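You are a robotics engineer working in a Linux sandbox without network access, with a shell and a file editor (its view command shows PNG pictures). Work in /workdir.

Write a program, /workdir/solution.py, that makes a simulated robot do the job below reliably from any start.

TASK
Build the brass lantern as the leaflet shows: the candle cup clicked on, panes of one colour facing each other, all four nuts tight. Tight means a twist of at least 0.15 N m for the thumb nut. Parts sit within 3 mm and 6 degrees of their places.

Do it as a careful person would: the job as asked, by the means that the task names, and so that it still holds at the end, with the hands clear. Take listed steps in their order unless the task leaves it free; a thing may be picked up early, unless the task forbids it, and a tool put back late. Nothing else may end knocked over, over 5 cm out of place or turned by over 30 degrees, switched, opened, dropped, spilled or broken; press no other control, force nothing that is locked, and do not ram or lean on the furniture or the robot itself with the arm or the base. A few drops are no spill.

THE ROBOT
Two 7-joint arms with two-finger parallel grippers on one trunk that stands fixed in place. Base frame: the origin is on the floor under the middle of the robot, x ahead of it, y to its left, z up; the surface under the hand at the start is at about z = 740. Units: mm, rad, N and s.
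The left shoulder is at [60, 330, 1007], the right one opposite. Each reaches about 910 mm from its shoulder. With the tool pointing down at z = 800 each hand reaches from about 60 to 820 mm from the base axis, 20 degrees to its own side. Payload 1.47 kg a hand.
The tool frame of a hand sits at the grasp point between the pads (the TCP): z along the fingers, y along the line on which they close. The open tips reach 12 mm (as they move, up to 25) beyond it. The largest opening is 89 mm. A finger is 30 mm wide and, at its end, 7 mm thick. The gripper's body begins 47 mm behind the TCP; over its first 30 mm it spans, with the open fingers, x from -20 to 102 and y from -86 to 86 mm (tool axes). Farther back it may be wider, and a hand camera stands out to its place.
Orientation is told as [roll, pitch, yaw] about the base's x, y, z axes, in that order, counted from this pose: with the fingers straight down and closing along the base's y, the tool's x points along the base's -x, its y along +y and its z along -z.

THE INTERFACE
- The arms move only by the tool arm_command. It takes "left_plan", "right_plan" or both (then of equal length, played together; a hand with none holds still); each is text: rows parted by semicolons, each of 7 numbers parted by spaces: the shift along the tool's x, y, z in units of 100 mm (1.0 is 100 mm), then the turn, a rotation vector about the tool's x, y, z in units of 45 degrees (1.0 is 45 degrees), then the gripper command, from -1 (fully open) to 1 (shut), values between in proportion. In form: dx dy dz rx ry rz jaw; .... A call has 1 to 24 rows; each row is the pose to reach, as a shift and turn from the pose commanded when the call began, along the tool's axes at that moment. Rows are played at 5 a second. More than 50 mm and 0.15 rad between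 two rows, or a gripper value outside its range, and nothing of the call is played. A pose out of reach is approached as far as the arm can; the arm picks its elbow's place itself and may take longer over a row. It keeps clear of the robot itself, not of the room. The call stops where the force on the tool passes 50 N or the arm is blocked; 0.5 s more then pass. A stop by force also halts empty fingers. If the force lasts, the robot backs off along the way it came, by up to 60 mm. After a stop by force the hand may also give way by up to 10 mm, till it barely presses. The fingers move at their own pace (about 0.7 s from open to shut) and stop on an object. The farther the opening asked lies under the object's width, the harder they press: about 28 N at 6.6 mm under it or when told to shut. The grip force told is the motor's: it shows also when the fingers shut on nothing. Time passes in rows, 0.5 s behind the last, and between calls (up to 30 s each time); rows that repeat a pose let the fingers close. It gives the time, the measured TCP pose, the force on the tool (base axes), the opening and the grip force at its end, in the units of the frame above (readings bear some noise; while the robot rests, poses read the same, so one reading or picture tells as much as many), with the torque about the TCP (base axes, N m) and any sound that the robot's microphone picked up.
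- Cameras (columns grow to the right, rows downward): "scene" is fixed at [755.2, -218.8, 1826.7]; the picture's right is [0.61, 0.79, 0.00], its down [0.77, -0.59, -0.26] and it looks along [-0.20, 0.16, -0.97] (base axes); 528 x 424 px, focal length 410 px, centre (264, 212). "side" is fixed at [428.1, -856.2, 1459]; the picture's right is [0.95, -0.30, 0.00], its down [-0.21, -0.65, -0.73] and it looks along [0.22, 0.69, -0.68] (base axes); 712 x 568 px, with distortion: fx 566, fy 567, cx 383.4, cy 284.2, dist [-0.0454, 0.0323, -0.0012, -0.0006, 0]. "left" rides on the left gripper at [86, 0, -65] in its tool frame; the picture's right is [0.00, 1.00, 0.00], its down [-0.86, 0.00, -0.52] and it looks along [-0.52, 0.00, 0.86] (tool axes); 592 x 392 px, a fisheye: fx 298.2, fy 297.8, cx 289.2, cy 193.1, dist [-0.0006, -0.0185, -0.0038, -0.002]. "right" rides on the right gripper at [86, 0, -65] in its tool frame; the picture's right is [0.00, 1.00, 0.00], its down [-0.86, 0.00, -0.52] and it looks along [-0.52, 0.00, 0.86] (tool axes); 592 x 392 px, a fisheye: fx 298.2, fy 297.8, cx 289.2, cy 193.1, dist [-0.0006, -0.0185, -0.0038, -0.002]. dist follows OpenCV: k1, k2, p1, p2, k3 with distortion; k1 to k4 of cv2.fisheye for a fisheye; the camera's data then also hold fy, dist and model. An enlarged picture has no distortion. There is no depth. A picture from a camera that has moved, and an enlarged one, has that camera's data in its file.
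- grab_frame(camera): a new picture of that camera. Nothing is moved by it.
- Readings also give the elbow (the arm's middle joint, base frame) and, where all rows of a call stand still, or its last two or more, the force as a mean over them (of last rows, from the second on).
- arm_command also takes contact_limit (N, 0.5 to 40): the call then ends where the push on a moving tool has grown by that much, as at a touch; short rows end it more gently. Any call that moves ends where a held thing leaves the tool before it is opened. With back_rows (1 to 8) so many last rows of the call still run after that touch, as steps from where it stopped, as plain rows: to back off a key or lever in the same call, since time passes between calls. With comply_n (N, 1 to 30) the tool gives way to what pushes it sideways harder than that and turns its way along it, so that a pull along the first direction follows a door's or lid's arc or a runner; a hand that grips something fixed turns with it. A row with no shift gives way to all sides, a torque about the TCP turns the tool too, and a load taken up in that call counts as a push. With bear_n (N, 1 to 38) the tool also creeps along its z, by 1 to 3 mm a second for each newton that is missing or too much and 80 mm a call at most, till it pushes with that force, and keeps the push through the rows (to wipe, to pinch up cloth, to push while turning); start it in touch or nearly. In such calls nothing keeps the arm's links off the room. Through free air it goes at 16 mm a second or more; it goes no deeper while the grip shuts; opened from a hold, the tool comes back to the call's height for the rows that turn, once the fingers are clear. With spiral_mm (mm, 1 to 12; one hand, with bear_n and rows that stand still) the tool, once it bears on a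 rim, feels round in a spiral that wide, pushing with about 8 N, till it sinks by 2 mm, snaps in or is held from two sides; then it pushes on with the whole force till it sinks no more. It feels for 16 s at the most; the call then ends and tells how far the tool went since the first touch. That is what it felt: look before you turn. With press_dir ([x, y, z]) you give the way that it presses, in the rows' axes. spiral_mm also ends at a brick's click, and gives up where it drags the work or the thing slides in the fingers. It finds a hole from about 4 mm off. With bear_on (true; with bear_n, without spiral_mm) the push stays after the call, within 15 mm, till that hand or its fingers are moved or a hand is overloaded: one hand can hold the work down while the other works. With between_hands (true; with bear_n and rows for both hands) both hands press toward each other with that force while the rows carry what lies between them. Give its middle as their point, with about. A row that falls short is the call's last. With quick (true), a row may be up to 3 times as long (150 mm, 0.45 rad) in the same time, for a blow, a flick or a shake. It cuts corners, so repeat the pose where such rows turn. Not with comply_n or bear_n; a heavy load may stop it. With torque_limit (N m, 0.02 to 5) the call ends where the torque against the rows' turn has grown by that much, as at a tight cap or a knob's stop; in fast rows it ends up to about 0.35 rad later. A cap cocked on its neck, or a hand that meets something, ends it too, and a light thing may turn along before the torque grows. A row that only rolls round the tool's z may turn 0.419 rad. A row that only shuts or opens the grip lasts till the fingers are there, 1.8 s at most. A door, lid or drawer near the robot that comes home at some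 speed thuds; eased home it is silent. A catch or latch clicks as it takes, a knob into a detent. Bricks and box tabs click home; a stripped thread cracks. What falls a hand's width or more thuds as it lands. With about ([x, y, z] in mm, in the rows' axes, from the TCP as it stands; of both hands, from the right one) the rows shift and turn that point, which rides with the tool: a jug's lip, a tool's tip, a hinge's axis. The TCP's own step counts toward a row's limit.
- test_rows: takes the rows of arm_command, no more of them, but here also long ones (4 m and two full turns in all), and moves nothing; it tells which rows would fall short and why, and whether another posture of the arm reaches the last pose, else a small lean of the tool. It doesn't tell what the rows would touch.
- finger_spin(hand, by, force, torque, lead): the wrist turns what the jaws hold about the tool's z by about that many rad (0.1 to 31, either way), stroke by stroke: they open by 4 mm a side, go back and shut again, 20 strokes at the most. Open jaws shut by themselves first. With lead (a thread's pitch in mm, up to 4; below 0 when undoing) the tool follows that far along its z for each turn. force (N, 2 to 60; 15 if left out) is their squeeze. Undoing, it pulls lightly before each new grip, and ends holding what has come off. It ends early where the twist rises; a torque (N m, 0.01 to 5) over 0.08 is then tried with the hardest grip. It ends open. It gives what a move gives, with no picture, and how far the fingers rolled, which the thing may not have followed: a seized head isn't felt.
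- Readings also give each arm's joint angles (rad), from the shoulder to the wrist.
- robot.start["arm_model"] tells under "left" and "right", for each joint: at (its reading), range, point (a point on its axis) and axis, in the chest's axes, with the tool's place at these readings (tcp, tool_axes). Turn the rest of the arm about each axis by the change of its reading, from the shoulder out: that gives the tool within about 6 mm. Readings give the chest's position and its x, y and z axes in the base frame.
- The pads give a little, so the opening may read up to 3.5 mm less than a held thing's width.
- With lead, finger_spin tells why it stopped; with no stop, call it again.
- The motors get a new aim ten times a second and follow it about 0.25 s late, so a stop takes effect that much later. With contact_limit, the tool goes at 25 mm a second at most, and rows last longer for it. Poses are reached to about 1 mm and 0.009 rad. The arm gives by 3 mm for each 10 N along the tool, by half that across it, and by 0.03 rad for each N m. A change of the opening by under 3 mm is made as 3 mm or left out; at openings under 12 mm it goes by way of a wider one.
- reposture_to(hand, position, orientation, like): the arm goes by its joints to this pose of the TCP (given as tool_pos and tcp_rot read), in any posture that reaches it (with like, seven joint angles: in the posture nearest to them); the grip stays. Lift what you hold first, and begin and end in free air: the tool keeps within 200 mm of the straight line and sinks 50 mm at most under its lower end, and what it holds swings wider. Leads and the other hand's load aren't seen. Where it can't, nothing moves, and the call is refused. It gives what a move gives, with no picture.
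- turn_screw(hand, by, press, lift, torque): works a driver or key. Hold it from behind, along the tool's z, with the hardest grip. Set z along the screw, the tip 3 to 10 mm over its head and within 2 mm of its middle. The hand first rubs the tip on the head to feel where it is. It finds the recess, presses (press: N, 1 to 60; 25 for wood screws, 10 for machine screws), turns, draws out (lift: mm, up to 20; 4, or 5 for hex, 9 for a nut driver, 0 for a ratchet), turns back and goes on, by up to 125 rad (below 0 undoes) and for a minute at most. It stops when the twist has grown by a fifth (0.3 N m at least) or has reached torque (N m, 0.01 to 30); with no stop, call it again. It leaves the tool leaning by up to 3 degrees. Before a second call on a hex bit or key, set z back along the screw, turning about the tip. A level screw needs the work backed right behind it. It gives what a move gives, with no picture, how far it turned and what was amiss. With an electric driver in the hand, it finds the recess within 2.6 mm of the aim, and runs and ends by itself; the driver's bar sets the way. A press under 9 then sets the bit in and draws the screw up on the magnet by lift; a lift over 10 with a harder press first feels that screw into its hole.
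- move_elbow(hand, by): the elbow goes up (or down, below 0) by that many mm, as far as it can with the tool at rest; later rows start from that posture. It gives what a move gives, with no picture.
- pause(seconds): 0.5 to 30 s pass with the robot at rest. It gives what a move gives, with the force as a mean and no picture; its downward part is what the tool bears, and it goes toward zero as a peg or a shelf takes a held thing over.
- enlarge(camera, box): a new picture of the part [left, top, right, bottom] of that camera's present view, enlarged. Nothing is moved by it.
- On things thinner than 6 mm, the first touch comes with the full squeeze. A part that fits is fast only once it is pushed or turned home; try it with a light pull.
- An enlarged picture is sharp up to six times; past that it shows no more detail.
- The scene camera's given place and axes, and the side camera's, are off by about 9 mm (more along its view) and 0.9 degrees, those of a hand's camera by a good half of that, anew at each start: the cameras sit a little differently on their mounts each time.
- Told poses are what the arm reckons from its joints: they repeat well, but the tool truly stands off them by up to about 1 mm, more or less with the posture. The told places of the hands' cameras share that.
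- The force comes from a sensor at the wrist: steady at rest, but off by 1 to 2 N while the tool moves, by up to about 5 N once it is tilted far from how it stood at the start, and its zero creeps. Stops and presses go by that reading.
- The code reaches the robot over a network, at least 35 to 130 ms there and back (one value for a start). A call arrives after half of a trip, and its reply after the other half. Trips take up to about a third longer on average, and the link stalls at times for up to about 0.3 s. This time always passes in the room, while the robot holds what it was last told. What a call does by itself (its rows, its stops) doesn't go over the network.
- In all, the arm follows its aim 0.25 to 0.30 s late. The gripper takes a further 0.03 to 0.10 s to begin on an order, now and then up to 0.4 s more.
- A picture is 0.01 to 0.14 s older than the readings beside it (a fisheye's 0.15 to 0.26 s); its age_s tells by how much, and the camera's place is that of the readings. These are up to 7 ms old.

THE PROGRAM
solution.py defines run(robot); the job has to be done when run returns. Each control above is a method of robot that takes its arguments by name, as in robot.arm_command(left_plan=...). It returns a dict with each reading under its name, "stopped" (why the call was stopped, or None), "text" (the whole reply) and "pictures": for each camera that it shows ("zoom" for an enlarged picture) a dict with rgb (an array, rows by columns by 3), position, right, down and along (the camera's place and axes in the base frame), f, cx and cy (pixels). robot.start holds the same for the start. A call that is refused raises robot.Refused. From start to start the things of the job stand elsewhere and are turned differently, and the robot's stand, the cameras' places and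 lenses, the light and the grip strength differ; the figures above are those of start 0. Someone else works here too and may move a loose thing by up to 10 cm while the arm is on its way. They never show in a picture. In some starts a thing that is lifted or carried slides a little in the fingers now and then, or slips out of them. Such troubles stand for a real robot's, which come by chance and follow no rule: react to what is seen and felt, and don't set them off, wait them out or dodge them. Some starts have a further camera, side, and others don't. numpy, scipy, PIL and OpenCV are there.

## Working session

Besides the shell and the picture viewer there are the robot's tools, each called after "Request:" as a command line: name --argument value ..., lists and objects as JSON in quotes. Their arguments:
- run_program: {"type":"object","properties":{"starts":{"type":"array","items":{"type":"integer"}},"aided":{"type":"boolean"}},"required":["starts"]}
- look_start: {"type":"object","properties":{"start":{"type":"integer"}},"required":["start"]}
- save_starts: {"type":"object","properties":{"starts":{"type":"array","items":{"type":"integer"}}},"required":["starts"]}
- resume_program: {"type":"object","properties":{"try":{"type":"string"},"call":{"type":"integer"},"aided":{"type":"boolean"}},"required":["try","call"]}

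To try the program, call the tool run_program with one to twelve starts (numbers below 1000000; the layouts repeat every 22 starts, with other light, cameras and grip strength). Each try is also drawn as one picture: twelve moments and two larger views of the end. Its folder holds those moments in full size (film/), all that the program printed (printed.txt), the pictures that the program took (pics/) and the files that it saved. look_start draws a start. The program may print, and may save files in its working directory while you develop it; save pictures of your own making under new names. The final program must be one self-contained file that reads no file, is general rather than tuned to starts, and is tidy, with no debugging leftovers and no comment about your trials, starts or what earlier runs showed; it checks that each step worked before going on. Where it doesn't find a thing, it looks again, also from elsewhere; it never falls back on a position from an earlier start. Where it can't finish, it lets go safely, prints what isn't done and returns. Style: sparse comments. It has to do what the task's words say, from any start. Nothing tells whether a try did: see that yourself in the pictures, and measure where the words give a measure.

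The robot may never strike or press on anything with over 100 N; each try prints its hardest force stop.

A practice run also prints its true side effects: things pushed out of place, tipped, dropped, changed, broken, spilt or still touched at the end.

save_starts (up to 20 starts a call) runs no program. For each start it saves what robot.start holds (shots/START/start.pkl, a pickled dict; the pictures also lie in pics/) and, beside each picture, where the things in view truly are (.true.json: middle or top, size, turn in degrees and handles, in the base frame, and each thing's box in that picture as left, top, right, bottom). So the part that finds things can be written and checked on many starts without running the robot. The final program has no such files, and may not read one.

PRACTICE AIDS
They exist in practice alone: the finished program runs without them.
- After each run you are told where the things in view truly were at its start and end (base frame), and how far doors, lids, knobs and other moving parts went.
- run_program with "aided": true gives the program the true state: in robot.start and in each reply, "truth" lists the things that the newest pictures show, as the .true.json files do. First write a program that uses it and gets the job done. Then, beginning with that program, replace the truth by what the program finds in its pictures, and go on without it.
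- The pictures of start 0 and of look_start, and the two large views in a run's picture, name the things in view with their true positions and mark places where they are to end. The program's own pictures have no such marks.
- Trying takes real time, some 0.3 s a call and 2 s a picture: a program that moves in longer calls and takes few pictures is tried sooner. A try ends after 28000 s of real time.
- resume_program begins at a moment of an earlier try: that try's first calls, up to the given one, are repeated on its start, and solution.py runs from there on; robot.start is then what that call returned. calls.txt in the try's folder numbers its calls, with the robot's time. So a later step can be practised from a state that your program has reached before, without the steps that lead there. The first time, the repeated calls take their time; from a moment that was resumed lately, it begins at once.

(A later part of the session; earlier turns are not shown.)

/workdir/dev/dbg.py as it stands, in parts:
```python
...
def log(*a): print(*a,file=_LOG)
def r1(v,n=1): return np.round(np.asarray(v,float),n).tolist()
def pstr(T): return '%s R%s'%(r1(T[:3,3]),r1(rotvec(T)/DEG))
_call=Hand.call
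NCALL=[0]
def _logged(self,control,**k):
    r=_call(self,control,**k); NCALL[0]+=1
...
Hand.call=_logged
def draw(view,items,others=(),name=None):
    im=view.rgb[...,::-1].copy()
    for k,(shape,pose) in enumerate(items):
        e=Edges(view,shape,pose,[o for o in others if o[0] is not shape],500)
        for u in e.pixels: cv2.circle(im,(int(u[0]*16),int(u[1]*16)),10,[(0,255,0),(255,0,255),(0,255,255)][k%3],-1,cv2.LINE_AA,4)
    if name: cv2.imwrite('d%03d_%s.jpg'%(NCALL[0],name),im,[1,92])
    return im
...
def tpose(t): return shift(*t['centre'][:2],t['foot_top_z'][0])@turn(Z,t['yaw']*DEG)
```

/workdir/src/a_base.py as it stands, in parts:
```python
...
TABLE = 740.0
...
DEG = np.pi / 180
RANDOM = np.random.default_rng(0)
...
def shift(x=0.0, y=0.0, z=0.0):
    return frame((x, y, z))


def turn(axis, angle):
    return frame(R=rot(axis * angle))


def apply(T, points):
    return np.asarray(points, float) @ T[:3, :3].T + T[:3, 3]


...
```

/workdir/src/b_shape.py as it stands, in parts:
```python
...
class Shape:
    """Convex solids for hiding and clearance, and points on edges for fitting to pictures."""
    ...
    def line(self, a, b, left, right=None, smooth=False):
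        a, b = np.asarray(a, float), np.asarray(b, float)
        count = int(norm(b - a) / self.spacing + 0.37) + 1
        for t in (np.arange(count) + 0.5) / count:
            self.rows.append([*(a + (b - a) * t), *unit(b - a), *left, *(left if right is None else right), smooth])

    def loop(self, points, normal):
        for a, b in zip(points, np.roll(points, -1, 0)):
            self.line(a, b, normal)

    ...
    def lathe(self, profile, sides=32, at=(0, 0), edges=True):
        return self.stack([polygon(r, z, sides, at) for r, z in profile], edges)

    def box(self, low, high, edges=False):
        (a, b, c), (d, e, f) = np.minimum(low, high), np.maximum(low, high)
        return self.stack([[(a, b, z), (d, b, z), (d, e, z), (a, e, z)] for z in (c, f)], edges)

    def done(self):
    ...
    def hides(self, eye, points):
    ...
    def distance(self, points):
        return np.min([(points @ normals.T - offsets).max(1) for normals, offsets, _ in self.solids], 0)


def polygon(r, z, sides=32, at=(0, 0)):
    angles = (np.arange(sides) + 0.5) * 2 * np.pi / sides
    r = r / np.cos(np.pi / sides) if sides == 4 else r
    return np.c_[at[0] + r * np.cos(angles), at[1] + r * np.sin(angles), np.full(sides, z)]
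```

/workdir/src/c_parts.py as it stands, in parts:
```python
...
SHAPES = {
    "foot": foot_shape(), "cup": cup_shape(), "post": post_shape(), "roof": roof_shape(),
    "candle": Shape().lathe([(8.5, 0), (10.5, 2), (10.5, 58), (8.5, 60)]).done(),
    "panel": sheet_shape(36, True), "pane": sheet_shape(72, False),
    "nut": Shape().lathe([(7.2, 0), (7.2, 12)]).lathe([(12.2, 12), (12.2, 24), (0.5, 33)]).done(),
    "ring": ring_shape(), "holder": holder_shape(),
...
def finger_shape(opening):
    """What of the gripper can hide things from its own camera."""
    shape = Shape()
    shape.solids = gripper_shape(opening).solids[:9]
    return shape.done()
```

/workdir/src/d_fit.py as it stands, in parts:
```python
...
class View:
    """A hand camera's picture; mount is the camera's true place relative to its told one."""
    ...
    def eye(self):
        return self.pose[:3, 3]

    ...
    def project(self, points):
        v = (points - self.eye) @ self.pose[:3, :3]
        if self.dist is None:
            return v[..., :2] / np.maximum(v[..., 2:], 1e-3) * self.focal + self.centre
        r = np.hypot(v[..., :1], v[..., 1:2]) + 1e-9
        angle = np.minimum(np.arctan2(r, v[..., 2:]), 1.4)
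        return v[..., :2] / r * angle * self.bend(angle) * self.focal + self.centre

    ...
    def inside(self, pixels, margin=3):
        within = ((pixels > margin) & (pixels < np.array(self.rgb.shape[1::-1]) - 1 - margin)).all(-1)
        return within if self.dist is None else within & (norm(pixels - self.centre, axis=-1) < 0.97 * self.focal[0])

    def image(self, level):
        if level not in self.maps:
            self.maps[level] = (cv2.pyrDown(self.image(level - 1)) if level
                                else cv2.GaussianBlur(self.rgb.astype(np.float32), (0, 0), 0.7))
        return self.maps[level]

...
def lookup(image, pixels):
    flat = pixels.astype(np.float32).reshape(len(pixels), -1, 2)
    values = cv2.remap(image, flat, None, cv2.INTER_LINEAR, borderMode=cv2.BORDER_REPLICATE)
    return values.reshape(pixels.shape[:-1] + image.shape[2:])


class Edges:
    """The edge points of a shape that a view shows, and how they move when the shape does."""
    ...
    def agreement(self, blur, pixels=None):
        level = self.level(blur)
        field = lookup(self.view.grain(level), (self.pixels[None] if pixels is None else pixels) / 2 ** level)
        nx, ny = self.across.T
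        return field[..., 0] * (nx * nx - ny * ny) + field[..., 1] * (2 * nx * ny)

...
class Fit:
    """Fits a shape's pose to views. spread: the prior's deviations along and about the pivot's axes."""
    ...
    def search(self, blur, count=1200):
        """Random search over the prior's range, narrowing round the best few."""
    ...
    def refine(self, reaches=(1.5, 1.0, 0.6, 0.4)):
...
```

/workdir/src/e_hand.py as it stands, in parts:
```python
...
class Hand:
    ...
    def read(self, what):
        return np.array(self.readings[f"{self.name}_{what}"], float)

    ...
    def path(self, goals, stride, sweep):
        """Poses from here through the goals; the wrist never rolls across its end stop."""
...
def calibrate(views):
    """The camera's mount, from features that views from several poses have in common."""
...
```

View /workdir/v/a.png

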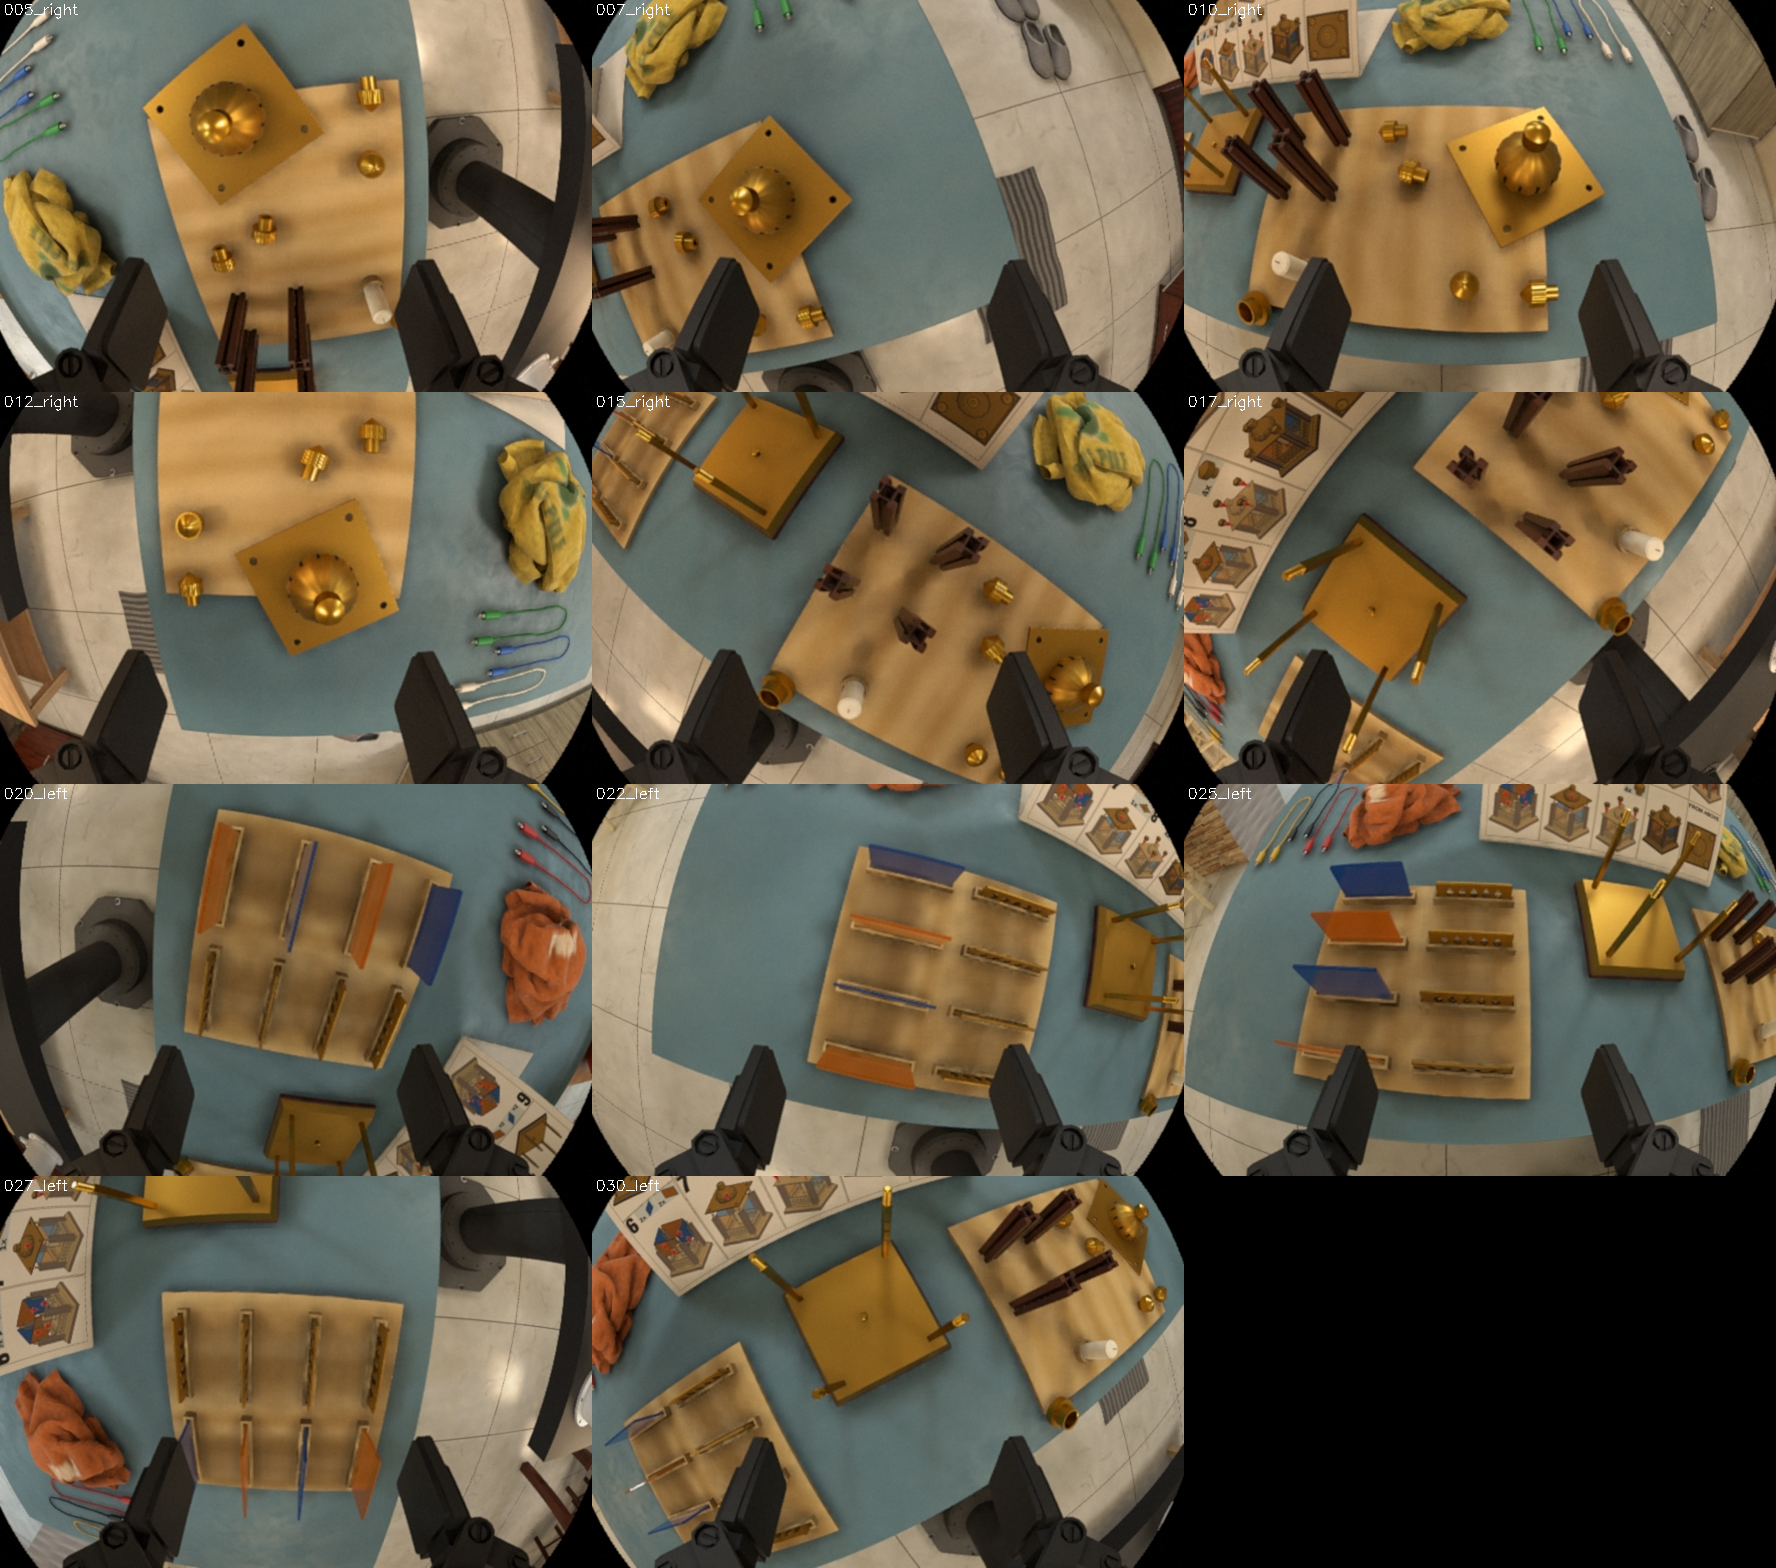

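```bash
cd /workdir && cat > dev/off.py <<'E'
import glob,os,time,pickle,sys
src=''.join(open(f).read() for f in sorted(glob.glob('/workdir/src/*.py')))
os.chdir('/workdir/v')
exec(compile(src,'/workdir/v/all.py','exec')); open('/workdir/v/all.py','w').write(src)
exec(open('/workdir/dev/dbg0.py').read())
KIND={'lantern foot':'foot','short candle':'candle','corner post':'post','pierced panel':'panel','orange pane':'pane','blue pane':'pane','domed roof':'roof','candle cup':'cup'}
def load(run):
    pics,tr=pickle.load(open(f'/workdir/runs/{run}/survey.pkl','rb'))
    T={}
    for t in tr: T[(t['name'],*t['centre'])]=t
    f=f'/workdir/runs/{run}/mount.pkl'
    if not os.path.exists(f):
        m={}
        for h in pics:
            t0=time.time(); m[h],n=calibrate([View(p,np.eye(4)) for p in pics[h]]); print(run,h,pstr(m[h]),n,round(time.time()-t0,1),'s')
        pickle.dump(m,open(f,'wb'))
    m=pickle.load(open(f,'rb'))
    return {h:[View(p,m[h]) for p in pics[h]] for h in pics},list(T.values())
RUNS=[os.path.basename(os.path.dirname(f)) for f in sorted(glob.glob('/workdir/runs/*/survey.pkl'))]
E
python3 - <<'E'
s=open('/workdir/dev/dbg.py').read()
a=s.index('def r1'); b=s.index('_call=Hand.call'); c=s.index('def draw')
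open('/workdir/dev/dbg0.py','w').write('NCALL=[0]\n'+s[a:b]+s[c:])
E
cat > dev/t1.py <<'E'
exec(open('/workdir/dev/off.py').read())
for run in RUNS:
    V,T=load(run)
    for h in V:
        E=[]
        for t in T:
            k=KIND[t['name']]
            if t['tilt']>1 or (k in('panel','pane'))!=(h=='left') and k!='foot': continue
            f=Fit(SHAPES[k],tpose(t),V[h],[[(finger_shape(89),v.tool)] for v in V[h]],(3,3,3,1,1,2 if k not in('cup','candle') else 0)).search(2).refine()
            d=apply(f.pose,SHAPES[k].middle)-apply(tpose(t),SHAPES[k].middle)
            E.append([*d,f.score])
        print(run,h,r1(np.median(E,0),2),r1(np.std(E,0),2),r1(np.array(E)[:,3],2))
E
python3 dev/t1.py
```

```text
006_start0 left [2.8, -5.2, -5.1] R[0.1, 0.3, 0.5] 261 1.1 s
006_start0 right [6.7, -1.4, 3.7] R[0.0, 0.0, -0.5] 332 1.9 s
006_start0 left [1.54, 0.51, 0.42, 0.47] [0.72, 0.21, 0.93, 0.06] [0.61, 0.44, 0.49, 0.47, 0.45]
006_start0 right [-0.31, -0.07, 0.78, 0.53] [0.23, 0.25, 0.41, 0.08] [0.54, 0.71, 0.52, 0.48, 0.46, 0.49, 0.6, 0.54]
006_start12 left [-0.7, 4.5, 7.3] R[0.1, -0.4, -0.0] 329 1.3 s
006_start12 right [2.6, -1.4, 2.2] R[-0.1, 0.6, 0.2] 232 2.7 s
006_start12 left [-0.01, 1.16, 0.24, 0.44] [0.81, 0.55, 0.91, 0.05] [0.57, 0.44, 0.44, 0.45, 0.44]
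006_start12 right [0.87, 1.23, 1.04, 0.49] [0.46, 0.34, 0.89, 0.06] [0.54, 0.61, 0.49, 0.46, 0.43, 0.48, 0.6]
006_start14 left [3.4, 1.6, -4.0] R[-0.6, -0.1, -0.1] 368 1.5 s
006_start14 right [-5.8, -1.8, 6.2] R[0.8, -0.1, 0.5] 369 2.3 s
006_start14 left [0.68, 1.57, -0.76, 0.41] [1.02, 0.45, 1.96, 0.05] [0.54, 0.43, 0.41, 0.39, 0.4]
006_start14 right [0.27, 0.22, 1.26, 0.54] [0.56, 0.35, 0.55, 0.07] [0.59, 0.67, 0.53, 0.54, 0.53, 0.55, 0.42]
006_start17 left [-2.7, -3.0, -2.9] R[0.3, -0.0, -0.0] 566 1.4 s
006_start17 right [4.6, 0.8, 11.0] R[0.5, -0.1, -0.0] 252 2.5 s
006_start17 left [0.47, -0.3, 0.56, 0.45] [0.52, 0.36, 0.58, 0.05] [0.57, 0.45, 0.49, 0.45, 0.43]
006_start17 right [-0.13, -0.47, 0.7, 0.55] [0.21, 0.74, 0.42, 0.07] [0.49, 0.63, 0.52, 0.44, 0.55, 0.55, 0.66]
006_start2 left [1.3, 0.5, -1.1] R[-0.1, 0.2, 0.1] 378 1.3 s
006_start2 right [-2.5, 2.4, -15.6] R[0.1, -0.2, -0.7] 241 2.6 s
006_start2 left [-0.53, -0.48, 1.68, 0.41] [0.21, 0.24, 0.49, 0.06] [0.54, 0.42, 0.39, 0.41, 0.38]
006_start2 right [-0.48, 0.3, 0.41, 0.49] [0.13, 0.21, 0.54, 0.05] [0.53, 0.62, 0.46, 0.45, 0.47, 0.49, 0.5]
006_start6 left [5.3, -0.9, 1.3] R[-0.4, -0.6, -0.3] 480 1.6 s
006_start6 right [-2.7, -7.7, -4.9] R[0.5, -0.0, 0.0] 347 2.6 s
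006_start6 left [-0.51, -0.07, 0.84, 0.48] [0.84, 0.57, 1.12, 0.05] [0.58, 0.43, 0.48, 0.46, 0.48]
006_start6 right [-0.47, 1.01, 1.45, 0.46] [0.51, 0.38, 0.47, 0.09] [0.57, 0.62, 0.43, 0.44, 0.45, 0.48, 0.66, 0.39]
```

```bash
cd /workdir && cat > dev/t2.py <<'E'
exec(open('/workdir/dev/off.py').read())
from collections import defaultdict
img=np.full((700,1400,3),255,np.uint8)
COL={'foot':(0,150,255),'roof':(0,200,200),'cup':(0,100,150),'panel':(0,255,0),'post':(0,0,0),'candle':(200,200,200),'orange pane':(0,0,255),'blue pane':(255,0,0),'wood':(150,100,255),'teal':(200,200,0)}
for run in RUNS:
    V,T=load(run)
    for h in V:
        S=defaultdict(list)
        grid=np.array([(x,y,TABLE) for x in range(500,820,8) for y in range(-600,500,8)],float)
        px=[]
        for v in V[h]:
            u=v.project(grid); px.append(lookup(v.image(0),u[v.inside(u)]))
        a=np.vstack(px); a=a[(a[:,2]>a[:,0]*1.05)&(a[:,1]>50)]; ref=np.median(a,0); print(run,h,r1(ref),[r1(np.median(p[(p[:,2]>p[:,0]*1.05)&(p[:,1]>50)],0),0) for p in px])
        for v in V[h]:
            for t in T:
                k=KIND[t['name']]; s=SHAPES[k]
                if (k in('panel','pane'))!=(h=='left') and k!='foot': continue
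                P=s.middle+RANDOM.uniform(-1,1,(400,3))*(s.corners.max(0)-s.middle)
                P=P[s.distance(P)<-1][:25]
                if k=='panel': P=P[P[:,2]>29]
                if k=='pane': P=P[P[:,2]>20]
                if not len(P): continue
                P=apply(tpose(t),P); u=v.project(P); ok=v.inside(u)&~finger_shape(89).hides(apply(inv(v.tool),v.eye),apply(inv(v.tool),P))
                if ok.any(): S[t['name'] if k=='pane' else k].append(lookup(v.image(0),u[ok]))
                if k=='post':
                    P=np.array(t['centre'])*[1,1,0]+[0,0,749]+RANDOM.uniform(-25,25,(10,3))*[1,1,0]; u=v.project(P); u=u[v.inside(u)]
                    if len(u): S['wood'].append(lookup(v.image(0),u))
        S['teal']=[a[::60]]
        for k in S:
            c=np.log((np.vstack(S[k])+8)/(ref+8))
            for r,g,b in c:
                cv2.circle(img,(int(200+(r-b)*130),int(450-(r-g)*300)),1,COL[k],-1)
                cv2.circle(img,(int(900+(r-b)*130),int(350-max(r,g,b)*200)),1,COL[k],-1)
for x in np.arange(-1,3.6,.5):
    for o in (200,900): cv2.line(img,(int(o+x*130),0),(int(o+x*130),700),(220,220,220)); cv2.putText(img,'%g'%x,(int(o+x*130),690),0,.4,(0,0,0))
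for y in np.arange(-.6,1.5,.2): cv2.putText(img,'%.1f'%y,(0,int(450-y*300)),0,.4,(0,0,0)); cv2.line(img,(30,int(450-y*300)),(700,int(450-y*300)),(220,220,220))
for y in np.arange(-1.5,1.6,.5): cv2.putText(img,'%.1f'%y,(720,int(350-y*200)),0,.4,(0,0,0))
cv2.imwrite('a.png',img)
E
python3 dev/t2.py
```

```text
006_start0 left [93.4, 105.1, 100.7] [[99.0, 112.0, 107.0], [97.0, 109.0, 104.0], [88.0, 99.0, 95.0], [97.0, 109.0, 104.0], [80.0, 90.0, 86.0]]
006_start0 right [90.7, 108.9, 108.1] [[85.0, 101.0, 100.0], [94.0, 113.0, 112.0], [104.0, 124.0, 122.0], [93.0, 115.0, 116.0], [85.0, 103.0, 102.0], [85.0, 101.0, 100.0]]
006_start12 left [93.1, 111.5, 108.4] [[92.0, 112.0, 109.0], [96.0, 116.0, 114.0], [93.0, 111.0, 108.0], [93.0, 110.0, 107.0], [88.0, 106.0, 103.0]]
006_start12 right [89.4, 107.8, 108.6] [[94.0, 112.0, 112.0], [87.0, 105.0, 106.0], [93.0, 115.0, 115.0], [85.0, 106.0, 108.0], [90.0, 109.0, 109.0], [87.0, 103.0, 103.0]]
006_start14 left [75.6, 88.4, 85.8] [[82.0, 96.0, 93.0], [75.0, 89.0, 87.0], [73.0, 84.0, 81.0], [85.0, 98.0, 95.0], [72.0, 84.0, 82.0]]
006_start14 right [105.6, 124.2, 119.0] [[122.0, 142.0, 136.0], [111.0, 130.0, 124.0], [108.0, 127.0, 120.0], [103.0, 124.0, 119.0], [95.0, 110.0, 105.0], [105.0, 123.0, 116.0]]
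006_start17 left [84.5, 100.4, 97.4] [[76.0, 91.0, 89.0], [87.0, 105.0, 103.0], [84.0, 100.0, 97.0], [88.0, 104.0, 101.0], [88.0, 104.0, 101.0]]
006_start17 right [96.7, 111.6, 107.1] [[107.0, 122.0, 116.0], [98.0, 113.0, 108.0], [102.0, 117.0, 112.0], [92.0, 106.0, 101.0], [93.0, 108.0, 102.0], [104.0, 118.0, 111.0]]
006_start2 left [79.4, 98.1, 98.2] [[73.0, 92.0, 92.0], [83.0, 104.0, 104.0], [82.0, 102.0, 101.0], [79.0, 98.0, 98.0], [81.0, 99.0, 100.0]]
006_start2 right [82.2, 98.5, 97.0] [[82.0, 96.0, 94.0], [84.0, 100.0, 98.0], [85.0, 102.0, 100.0], [80.0, 98.0, 98.0], [84.0, 100.0, 98.0], [73.0, 86.0, 83.0]]
006_start6 left [72.3, 86.4, 84.5] [[74.0, 90.0, 87.0], [68.0, 82.0, 80.0], [74.0, 90.0, 88.0], [73.0, 87.0, 85.0], [74.0, 88.0, 85.0]]
006_start6 right [92.8, 109.6, 105.7] [[107.0, 127.0, 124.0], [101.0, 119.0, 116.0], [98.0, 118.0, 115.0], [84.0, 103.0, 100.0], [91.0, 107.0, 103.0], [75.0, 88.0, 84.0]]
```

View /workdir/v/a.png

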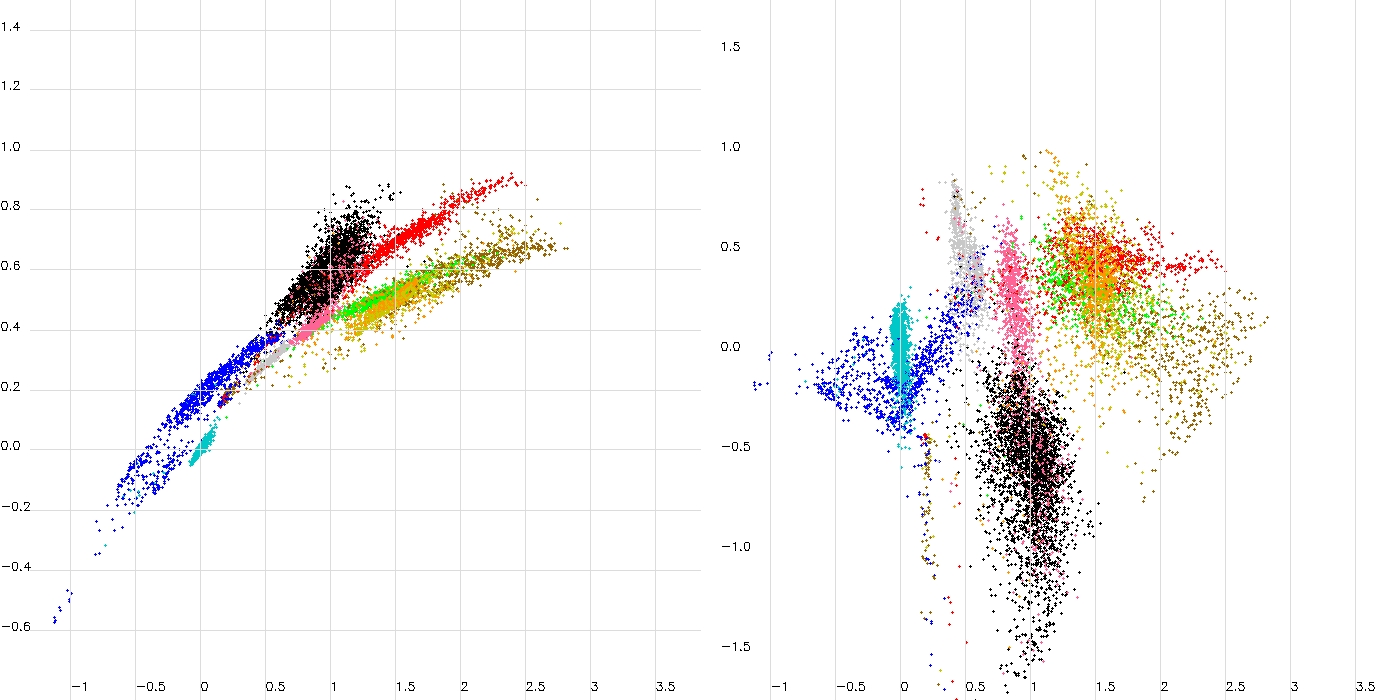

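```bash
cd /workdir && cat >> dev/off.py <<'E'
def rect(v,F,ra,rb,res,grid=10):
    A,B=np.meshgrid(np.arange(ra[0],ra[1],res),np.arange(rb[1],rb[0],-res))
    u=v.project(apply(F,np.dstack([A,B,0*A]))).astype(np.float32)
    im=cv2.remap(v.rgb[...,::-1].copy(),u[...,0],u[...,1],cv2.INTER_CUBIC); o=im.copy()
    for x in np.arange(np.ceil(ra[0]/grid)*grid,ra[1],grid):
        c=int(round((x-ra[0])/res)); cv2.line(o,(c,0),(c,9999),(0,255,0))
        if round(x/grid)%2==0:
            for q in(im,o): cv2.putText(q,'%g'%x,(c+1,10),0,.35,(255,255,255))
    for y in np.arange(np.ceil(rb[0]/grid)*grid,rb[1],grid):
        c=int(round((rb[1]-y)/res)); cv2.line(o,(0,c),(9999,c),(0,255,0))
        if round(y/grid)%2==0:
            for q in(im,o): cv2.putText(q,'%g'%y,(1,c-1),0,.35,(255,255,255))
    return cv2.addWeighted(im,.8,o,.2,0)
def tile(ims,cols,out):
    H=max(i.shape[0] for i in ims);W=max(i.shape[1] for i in ims)
    o=np.zeros((H*((len(ims)+cols-1)//cols),W*cols,3),np.uint8)
    for k,i in enumerate(ims): o[k//cols*H:k//cols*H+i.shape[0],k%cols*W:k%cols*W+i.shape[1]]=i
    cv2.imwrite(out,o)
E
cat > dev/t3.py <<'E'
exec(open('/workdir/dev/off.py').read())
V,T=load('006_start12')
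p=[t for t in T if t['name']=='corner post']; F=shift(*np.mean([t['centre'][:2] for t in p],0),749)@turn(Z,(p[0]['yaw']+90)*DEG)
a=rect(V['right'][2],F,(-200,100),(-280,100),.45); a2=rect(V['right'][0],F@shift(z=14),(-200,100),(-280,100),.45)
p=[t for t in T if t['name']=='pierced panel']; F=shift(*np.mean([t['centre'][:2] for t in p],0),749)@turn(Z,(p[0]['yaw']+90)*DEG)
print([r1(apply(inv(F),t['centre'])) for t in T if 'pane' in t['name']])
b=rect(V['left'][0],F,(-150,150),(-90,210),.45); b2=rect(V['left'][3],F@shift(z=12),(-150,150),(-90,210),.45)
tile([a,a2,b,b2],2,'a.png')
E
python3 dev/t3.py
```

```text
[[-98.8, 0.6, 18.0], [-100.5, 119.8, 36.0], [-32.9, -0.1, 18.0], [-30.6, 119.7, 36.0], [32.9, 0.1, 18.0], [31.2, 119.4, 36.0], [98.8, -0.6, 18.0], [98.0, 119.8, 36.0]]
```

View /workdir/v/a.png

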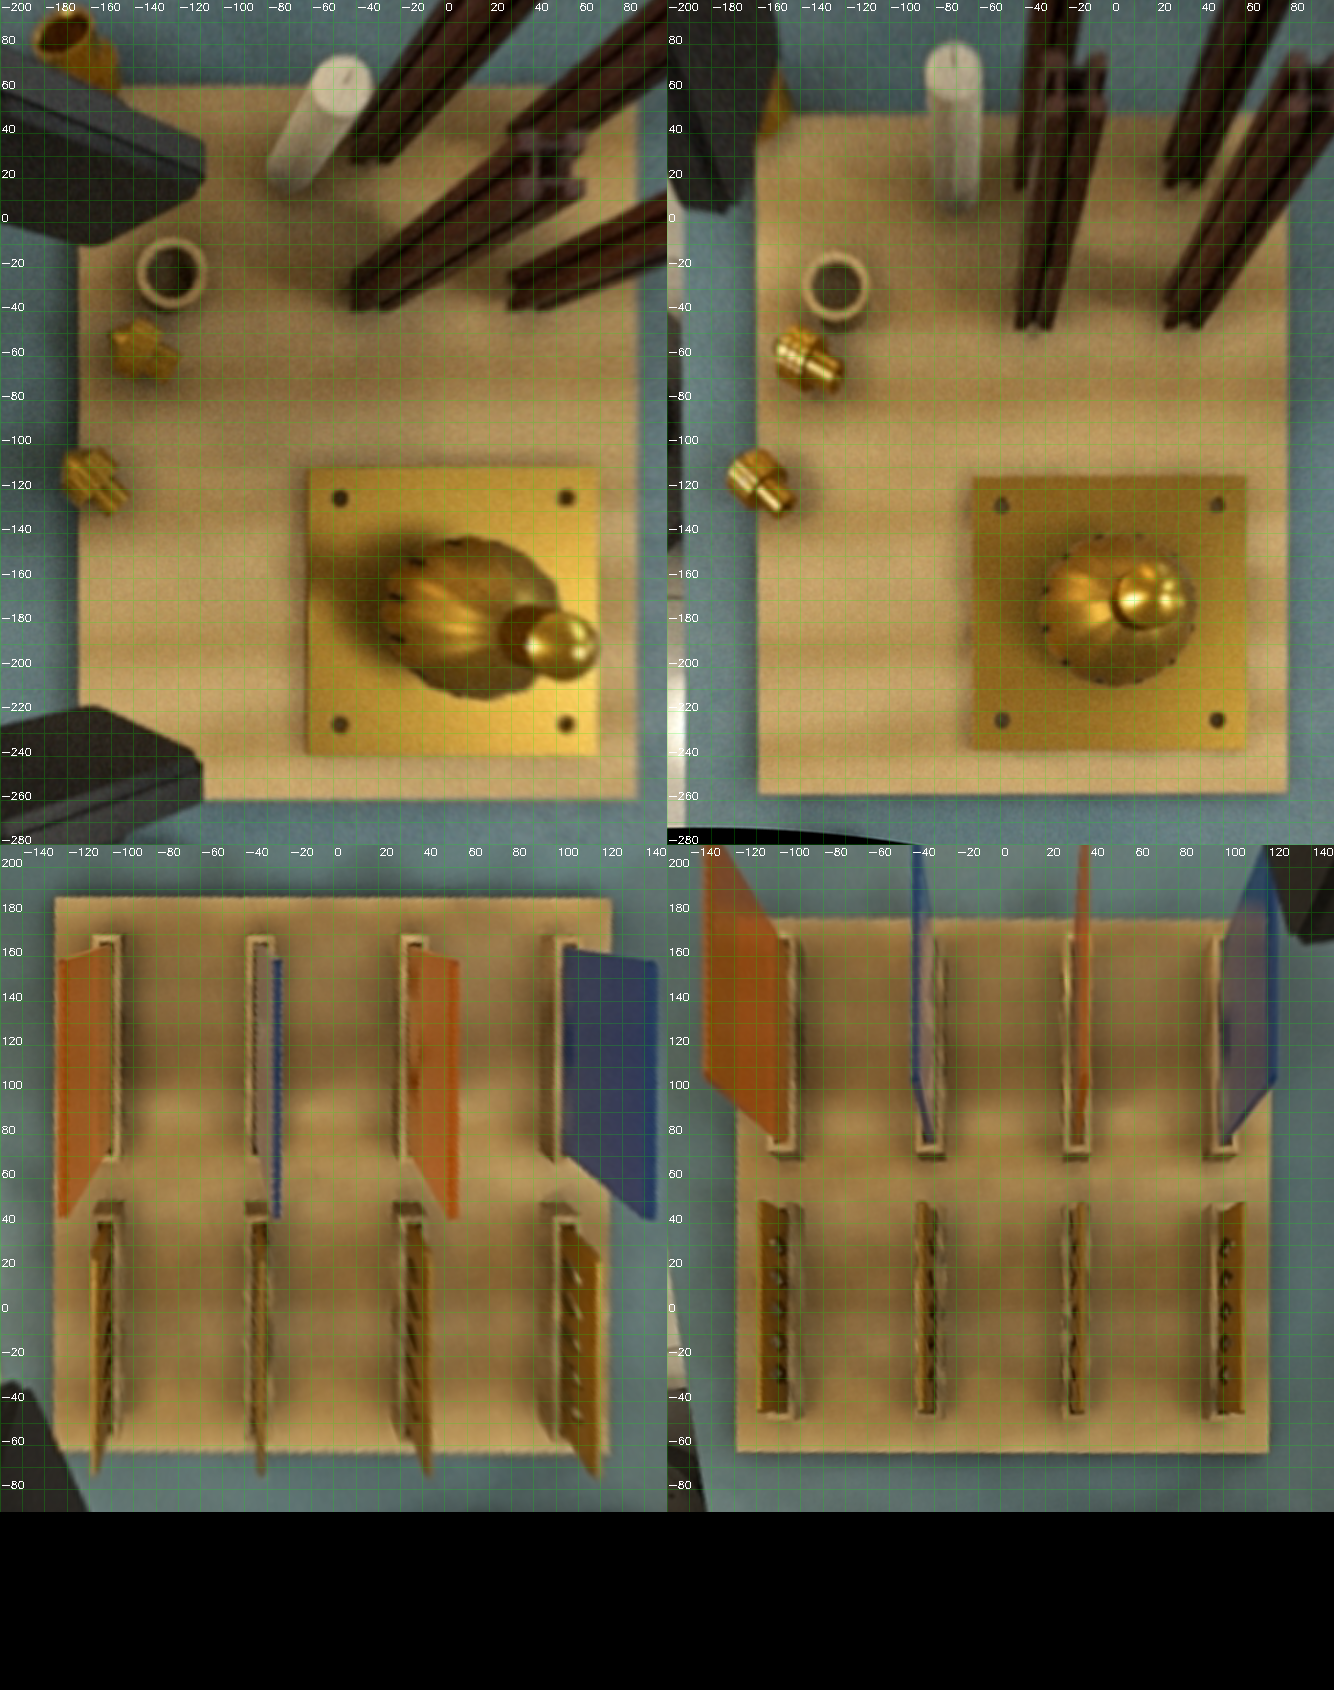

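```bash
cd /workdir && cat > dev/t4.py <<'E'
exec(open('/workdir/dev/off.py').read())
from scipy.optimize import minimize
def board(p):
    s=Shape(4).box((-p[0],-p[1],0),(p[0],p[1],9),True); s.spacing=1.5
    s.lathe([(p[5],9),(p[5],9+p[4])],at=p[2:4]); s.loop(polygon(p[6],9+p[4],at=p[2:4]),Z)
    return s.done()
def rack(p):
    s=Shape(4).box((-p[0],-p[1],0),(p[0],p[1],9),True)
    for x in (-99,-33,33,99):
        for y in (p[2]-60,p[2]+60): s.box((x-p[3],y-p[4],9),(x+p[3],y+p[4],9+p[5]),True)
    return s.done()
for name,make,p0,h,kind,off in (('board',board,[125,160,-85,73,14,14.5,11.5],'right','corner post',(-40,-99.5)),('rack',rack,[125,125,0,6,49,14],'left','pierced panel',(0,61))):
    data=[]
    for run in RUNS:
        V,T=load(run); V=V[h]
        p=[t for t in T if t['name']==kind]; F=shift(*np.mean([t['centre'][:2] for t in p],0),740)@turn(Z,(p[0]['yaw']+90)*DEG)@shift(*off)
        O=[[(finger_shape(89),v.tool)]+[(SHAPES[KIND[t['name']]],tpose(t)) for t in T] for v in V]
        data.append([V,O,F])
    p=np.array(p0,float)
    for it in range(3):
        S=make(p)
        for d in data: f=Fit(S,d[2],d[0],d[1],(3,3,1,.2,.2,1)).search(3).refine((3,2,1)); d[2]=f.pose
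        for i in range(len(p)):
            sc=[]; ds=np.array([-3,-2,-1,-.5,0,.5,1,2,3]) if it<2 else np.array([-.6,-.3,0,.3,.6])
            for dd in ds:
                q=p.copy(); q[i]+=dd; S=make(q)
                sc.append(np.mean(np.concatenate([Edges(v,S,d[2],o,3000).agreement(.3)[0] for d in data[:4] for v,o in list(zip(d[0],d[1]))[:4]])))
            p[i]+=ds[np.argmax(sc)]
        print(name,r1(p),max(sc),[r1(d[2][2,3]) for d in data])
E
time python3 dev/t4.py
```

```text
board [125.0, 159.5, -85.0, 72.0, 12.0, 11.5, 10.5] 0.7646719135948443 [740.2, 740.6, 740.7, 739.4, 739.7, 741.3]
board [125.0, 159.5, -84.5, 72.0, 11.5, 10.5, 10.5] 0.7844462420503157 [740.6, 741.1, 741.0, 739.6, 739.8, 741.5]
board [125.0, 159.5, -84.8, 72.3, 10.9, 10.5, 10.5] 0.7904518874003746 [740.9, 741.2, 741.1, 739.6, 740.1, 741.7]
rack [125.0, 125.0, 0.0, 3.0, 46.0, 14.0] 0.6175628600702483 [739.1, 740.0, 738.2, 739.0, 740.2, 739.4]
rack [125.0, 125.0, 0.0, 0.0, 43.0, 11.0] 0.7424344332564148 [739.4, 740.2, 738.5, 739.2, 740.7, 739.6]
rack [125.0, 125.0, -0.6, 0.0, 42.4, 10.4] 0.779793038516407 [739.2, 740.3, 738.2, 739.2, 740.7, 739.7]
real	0m51.037s
user	0m50.429s
sys	0m0.514s
```

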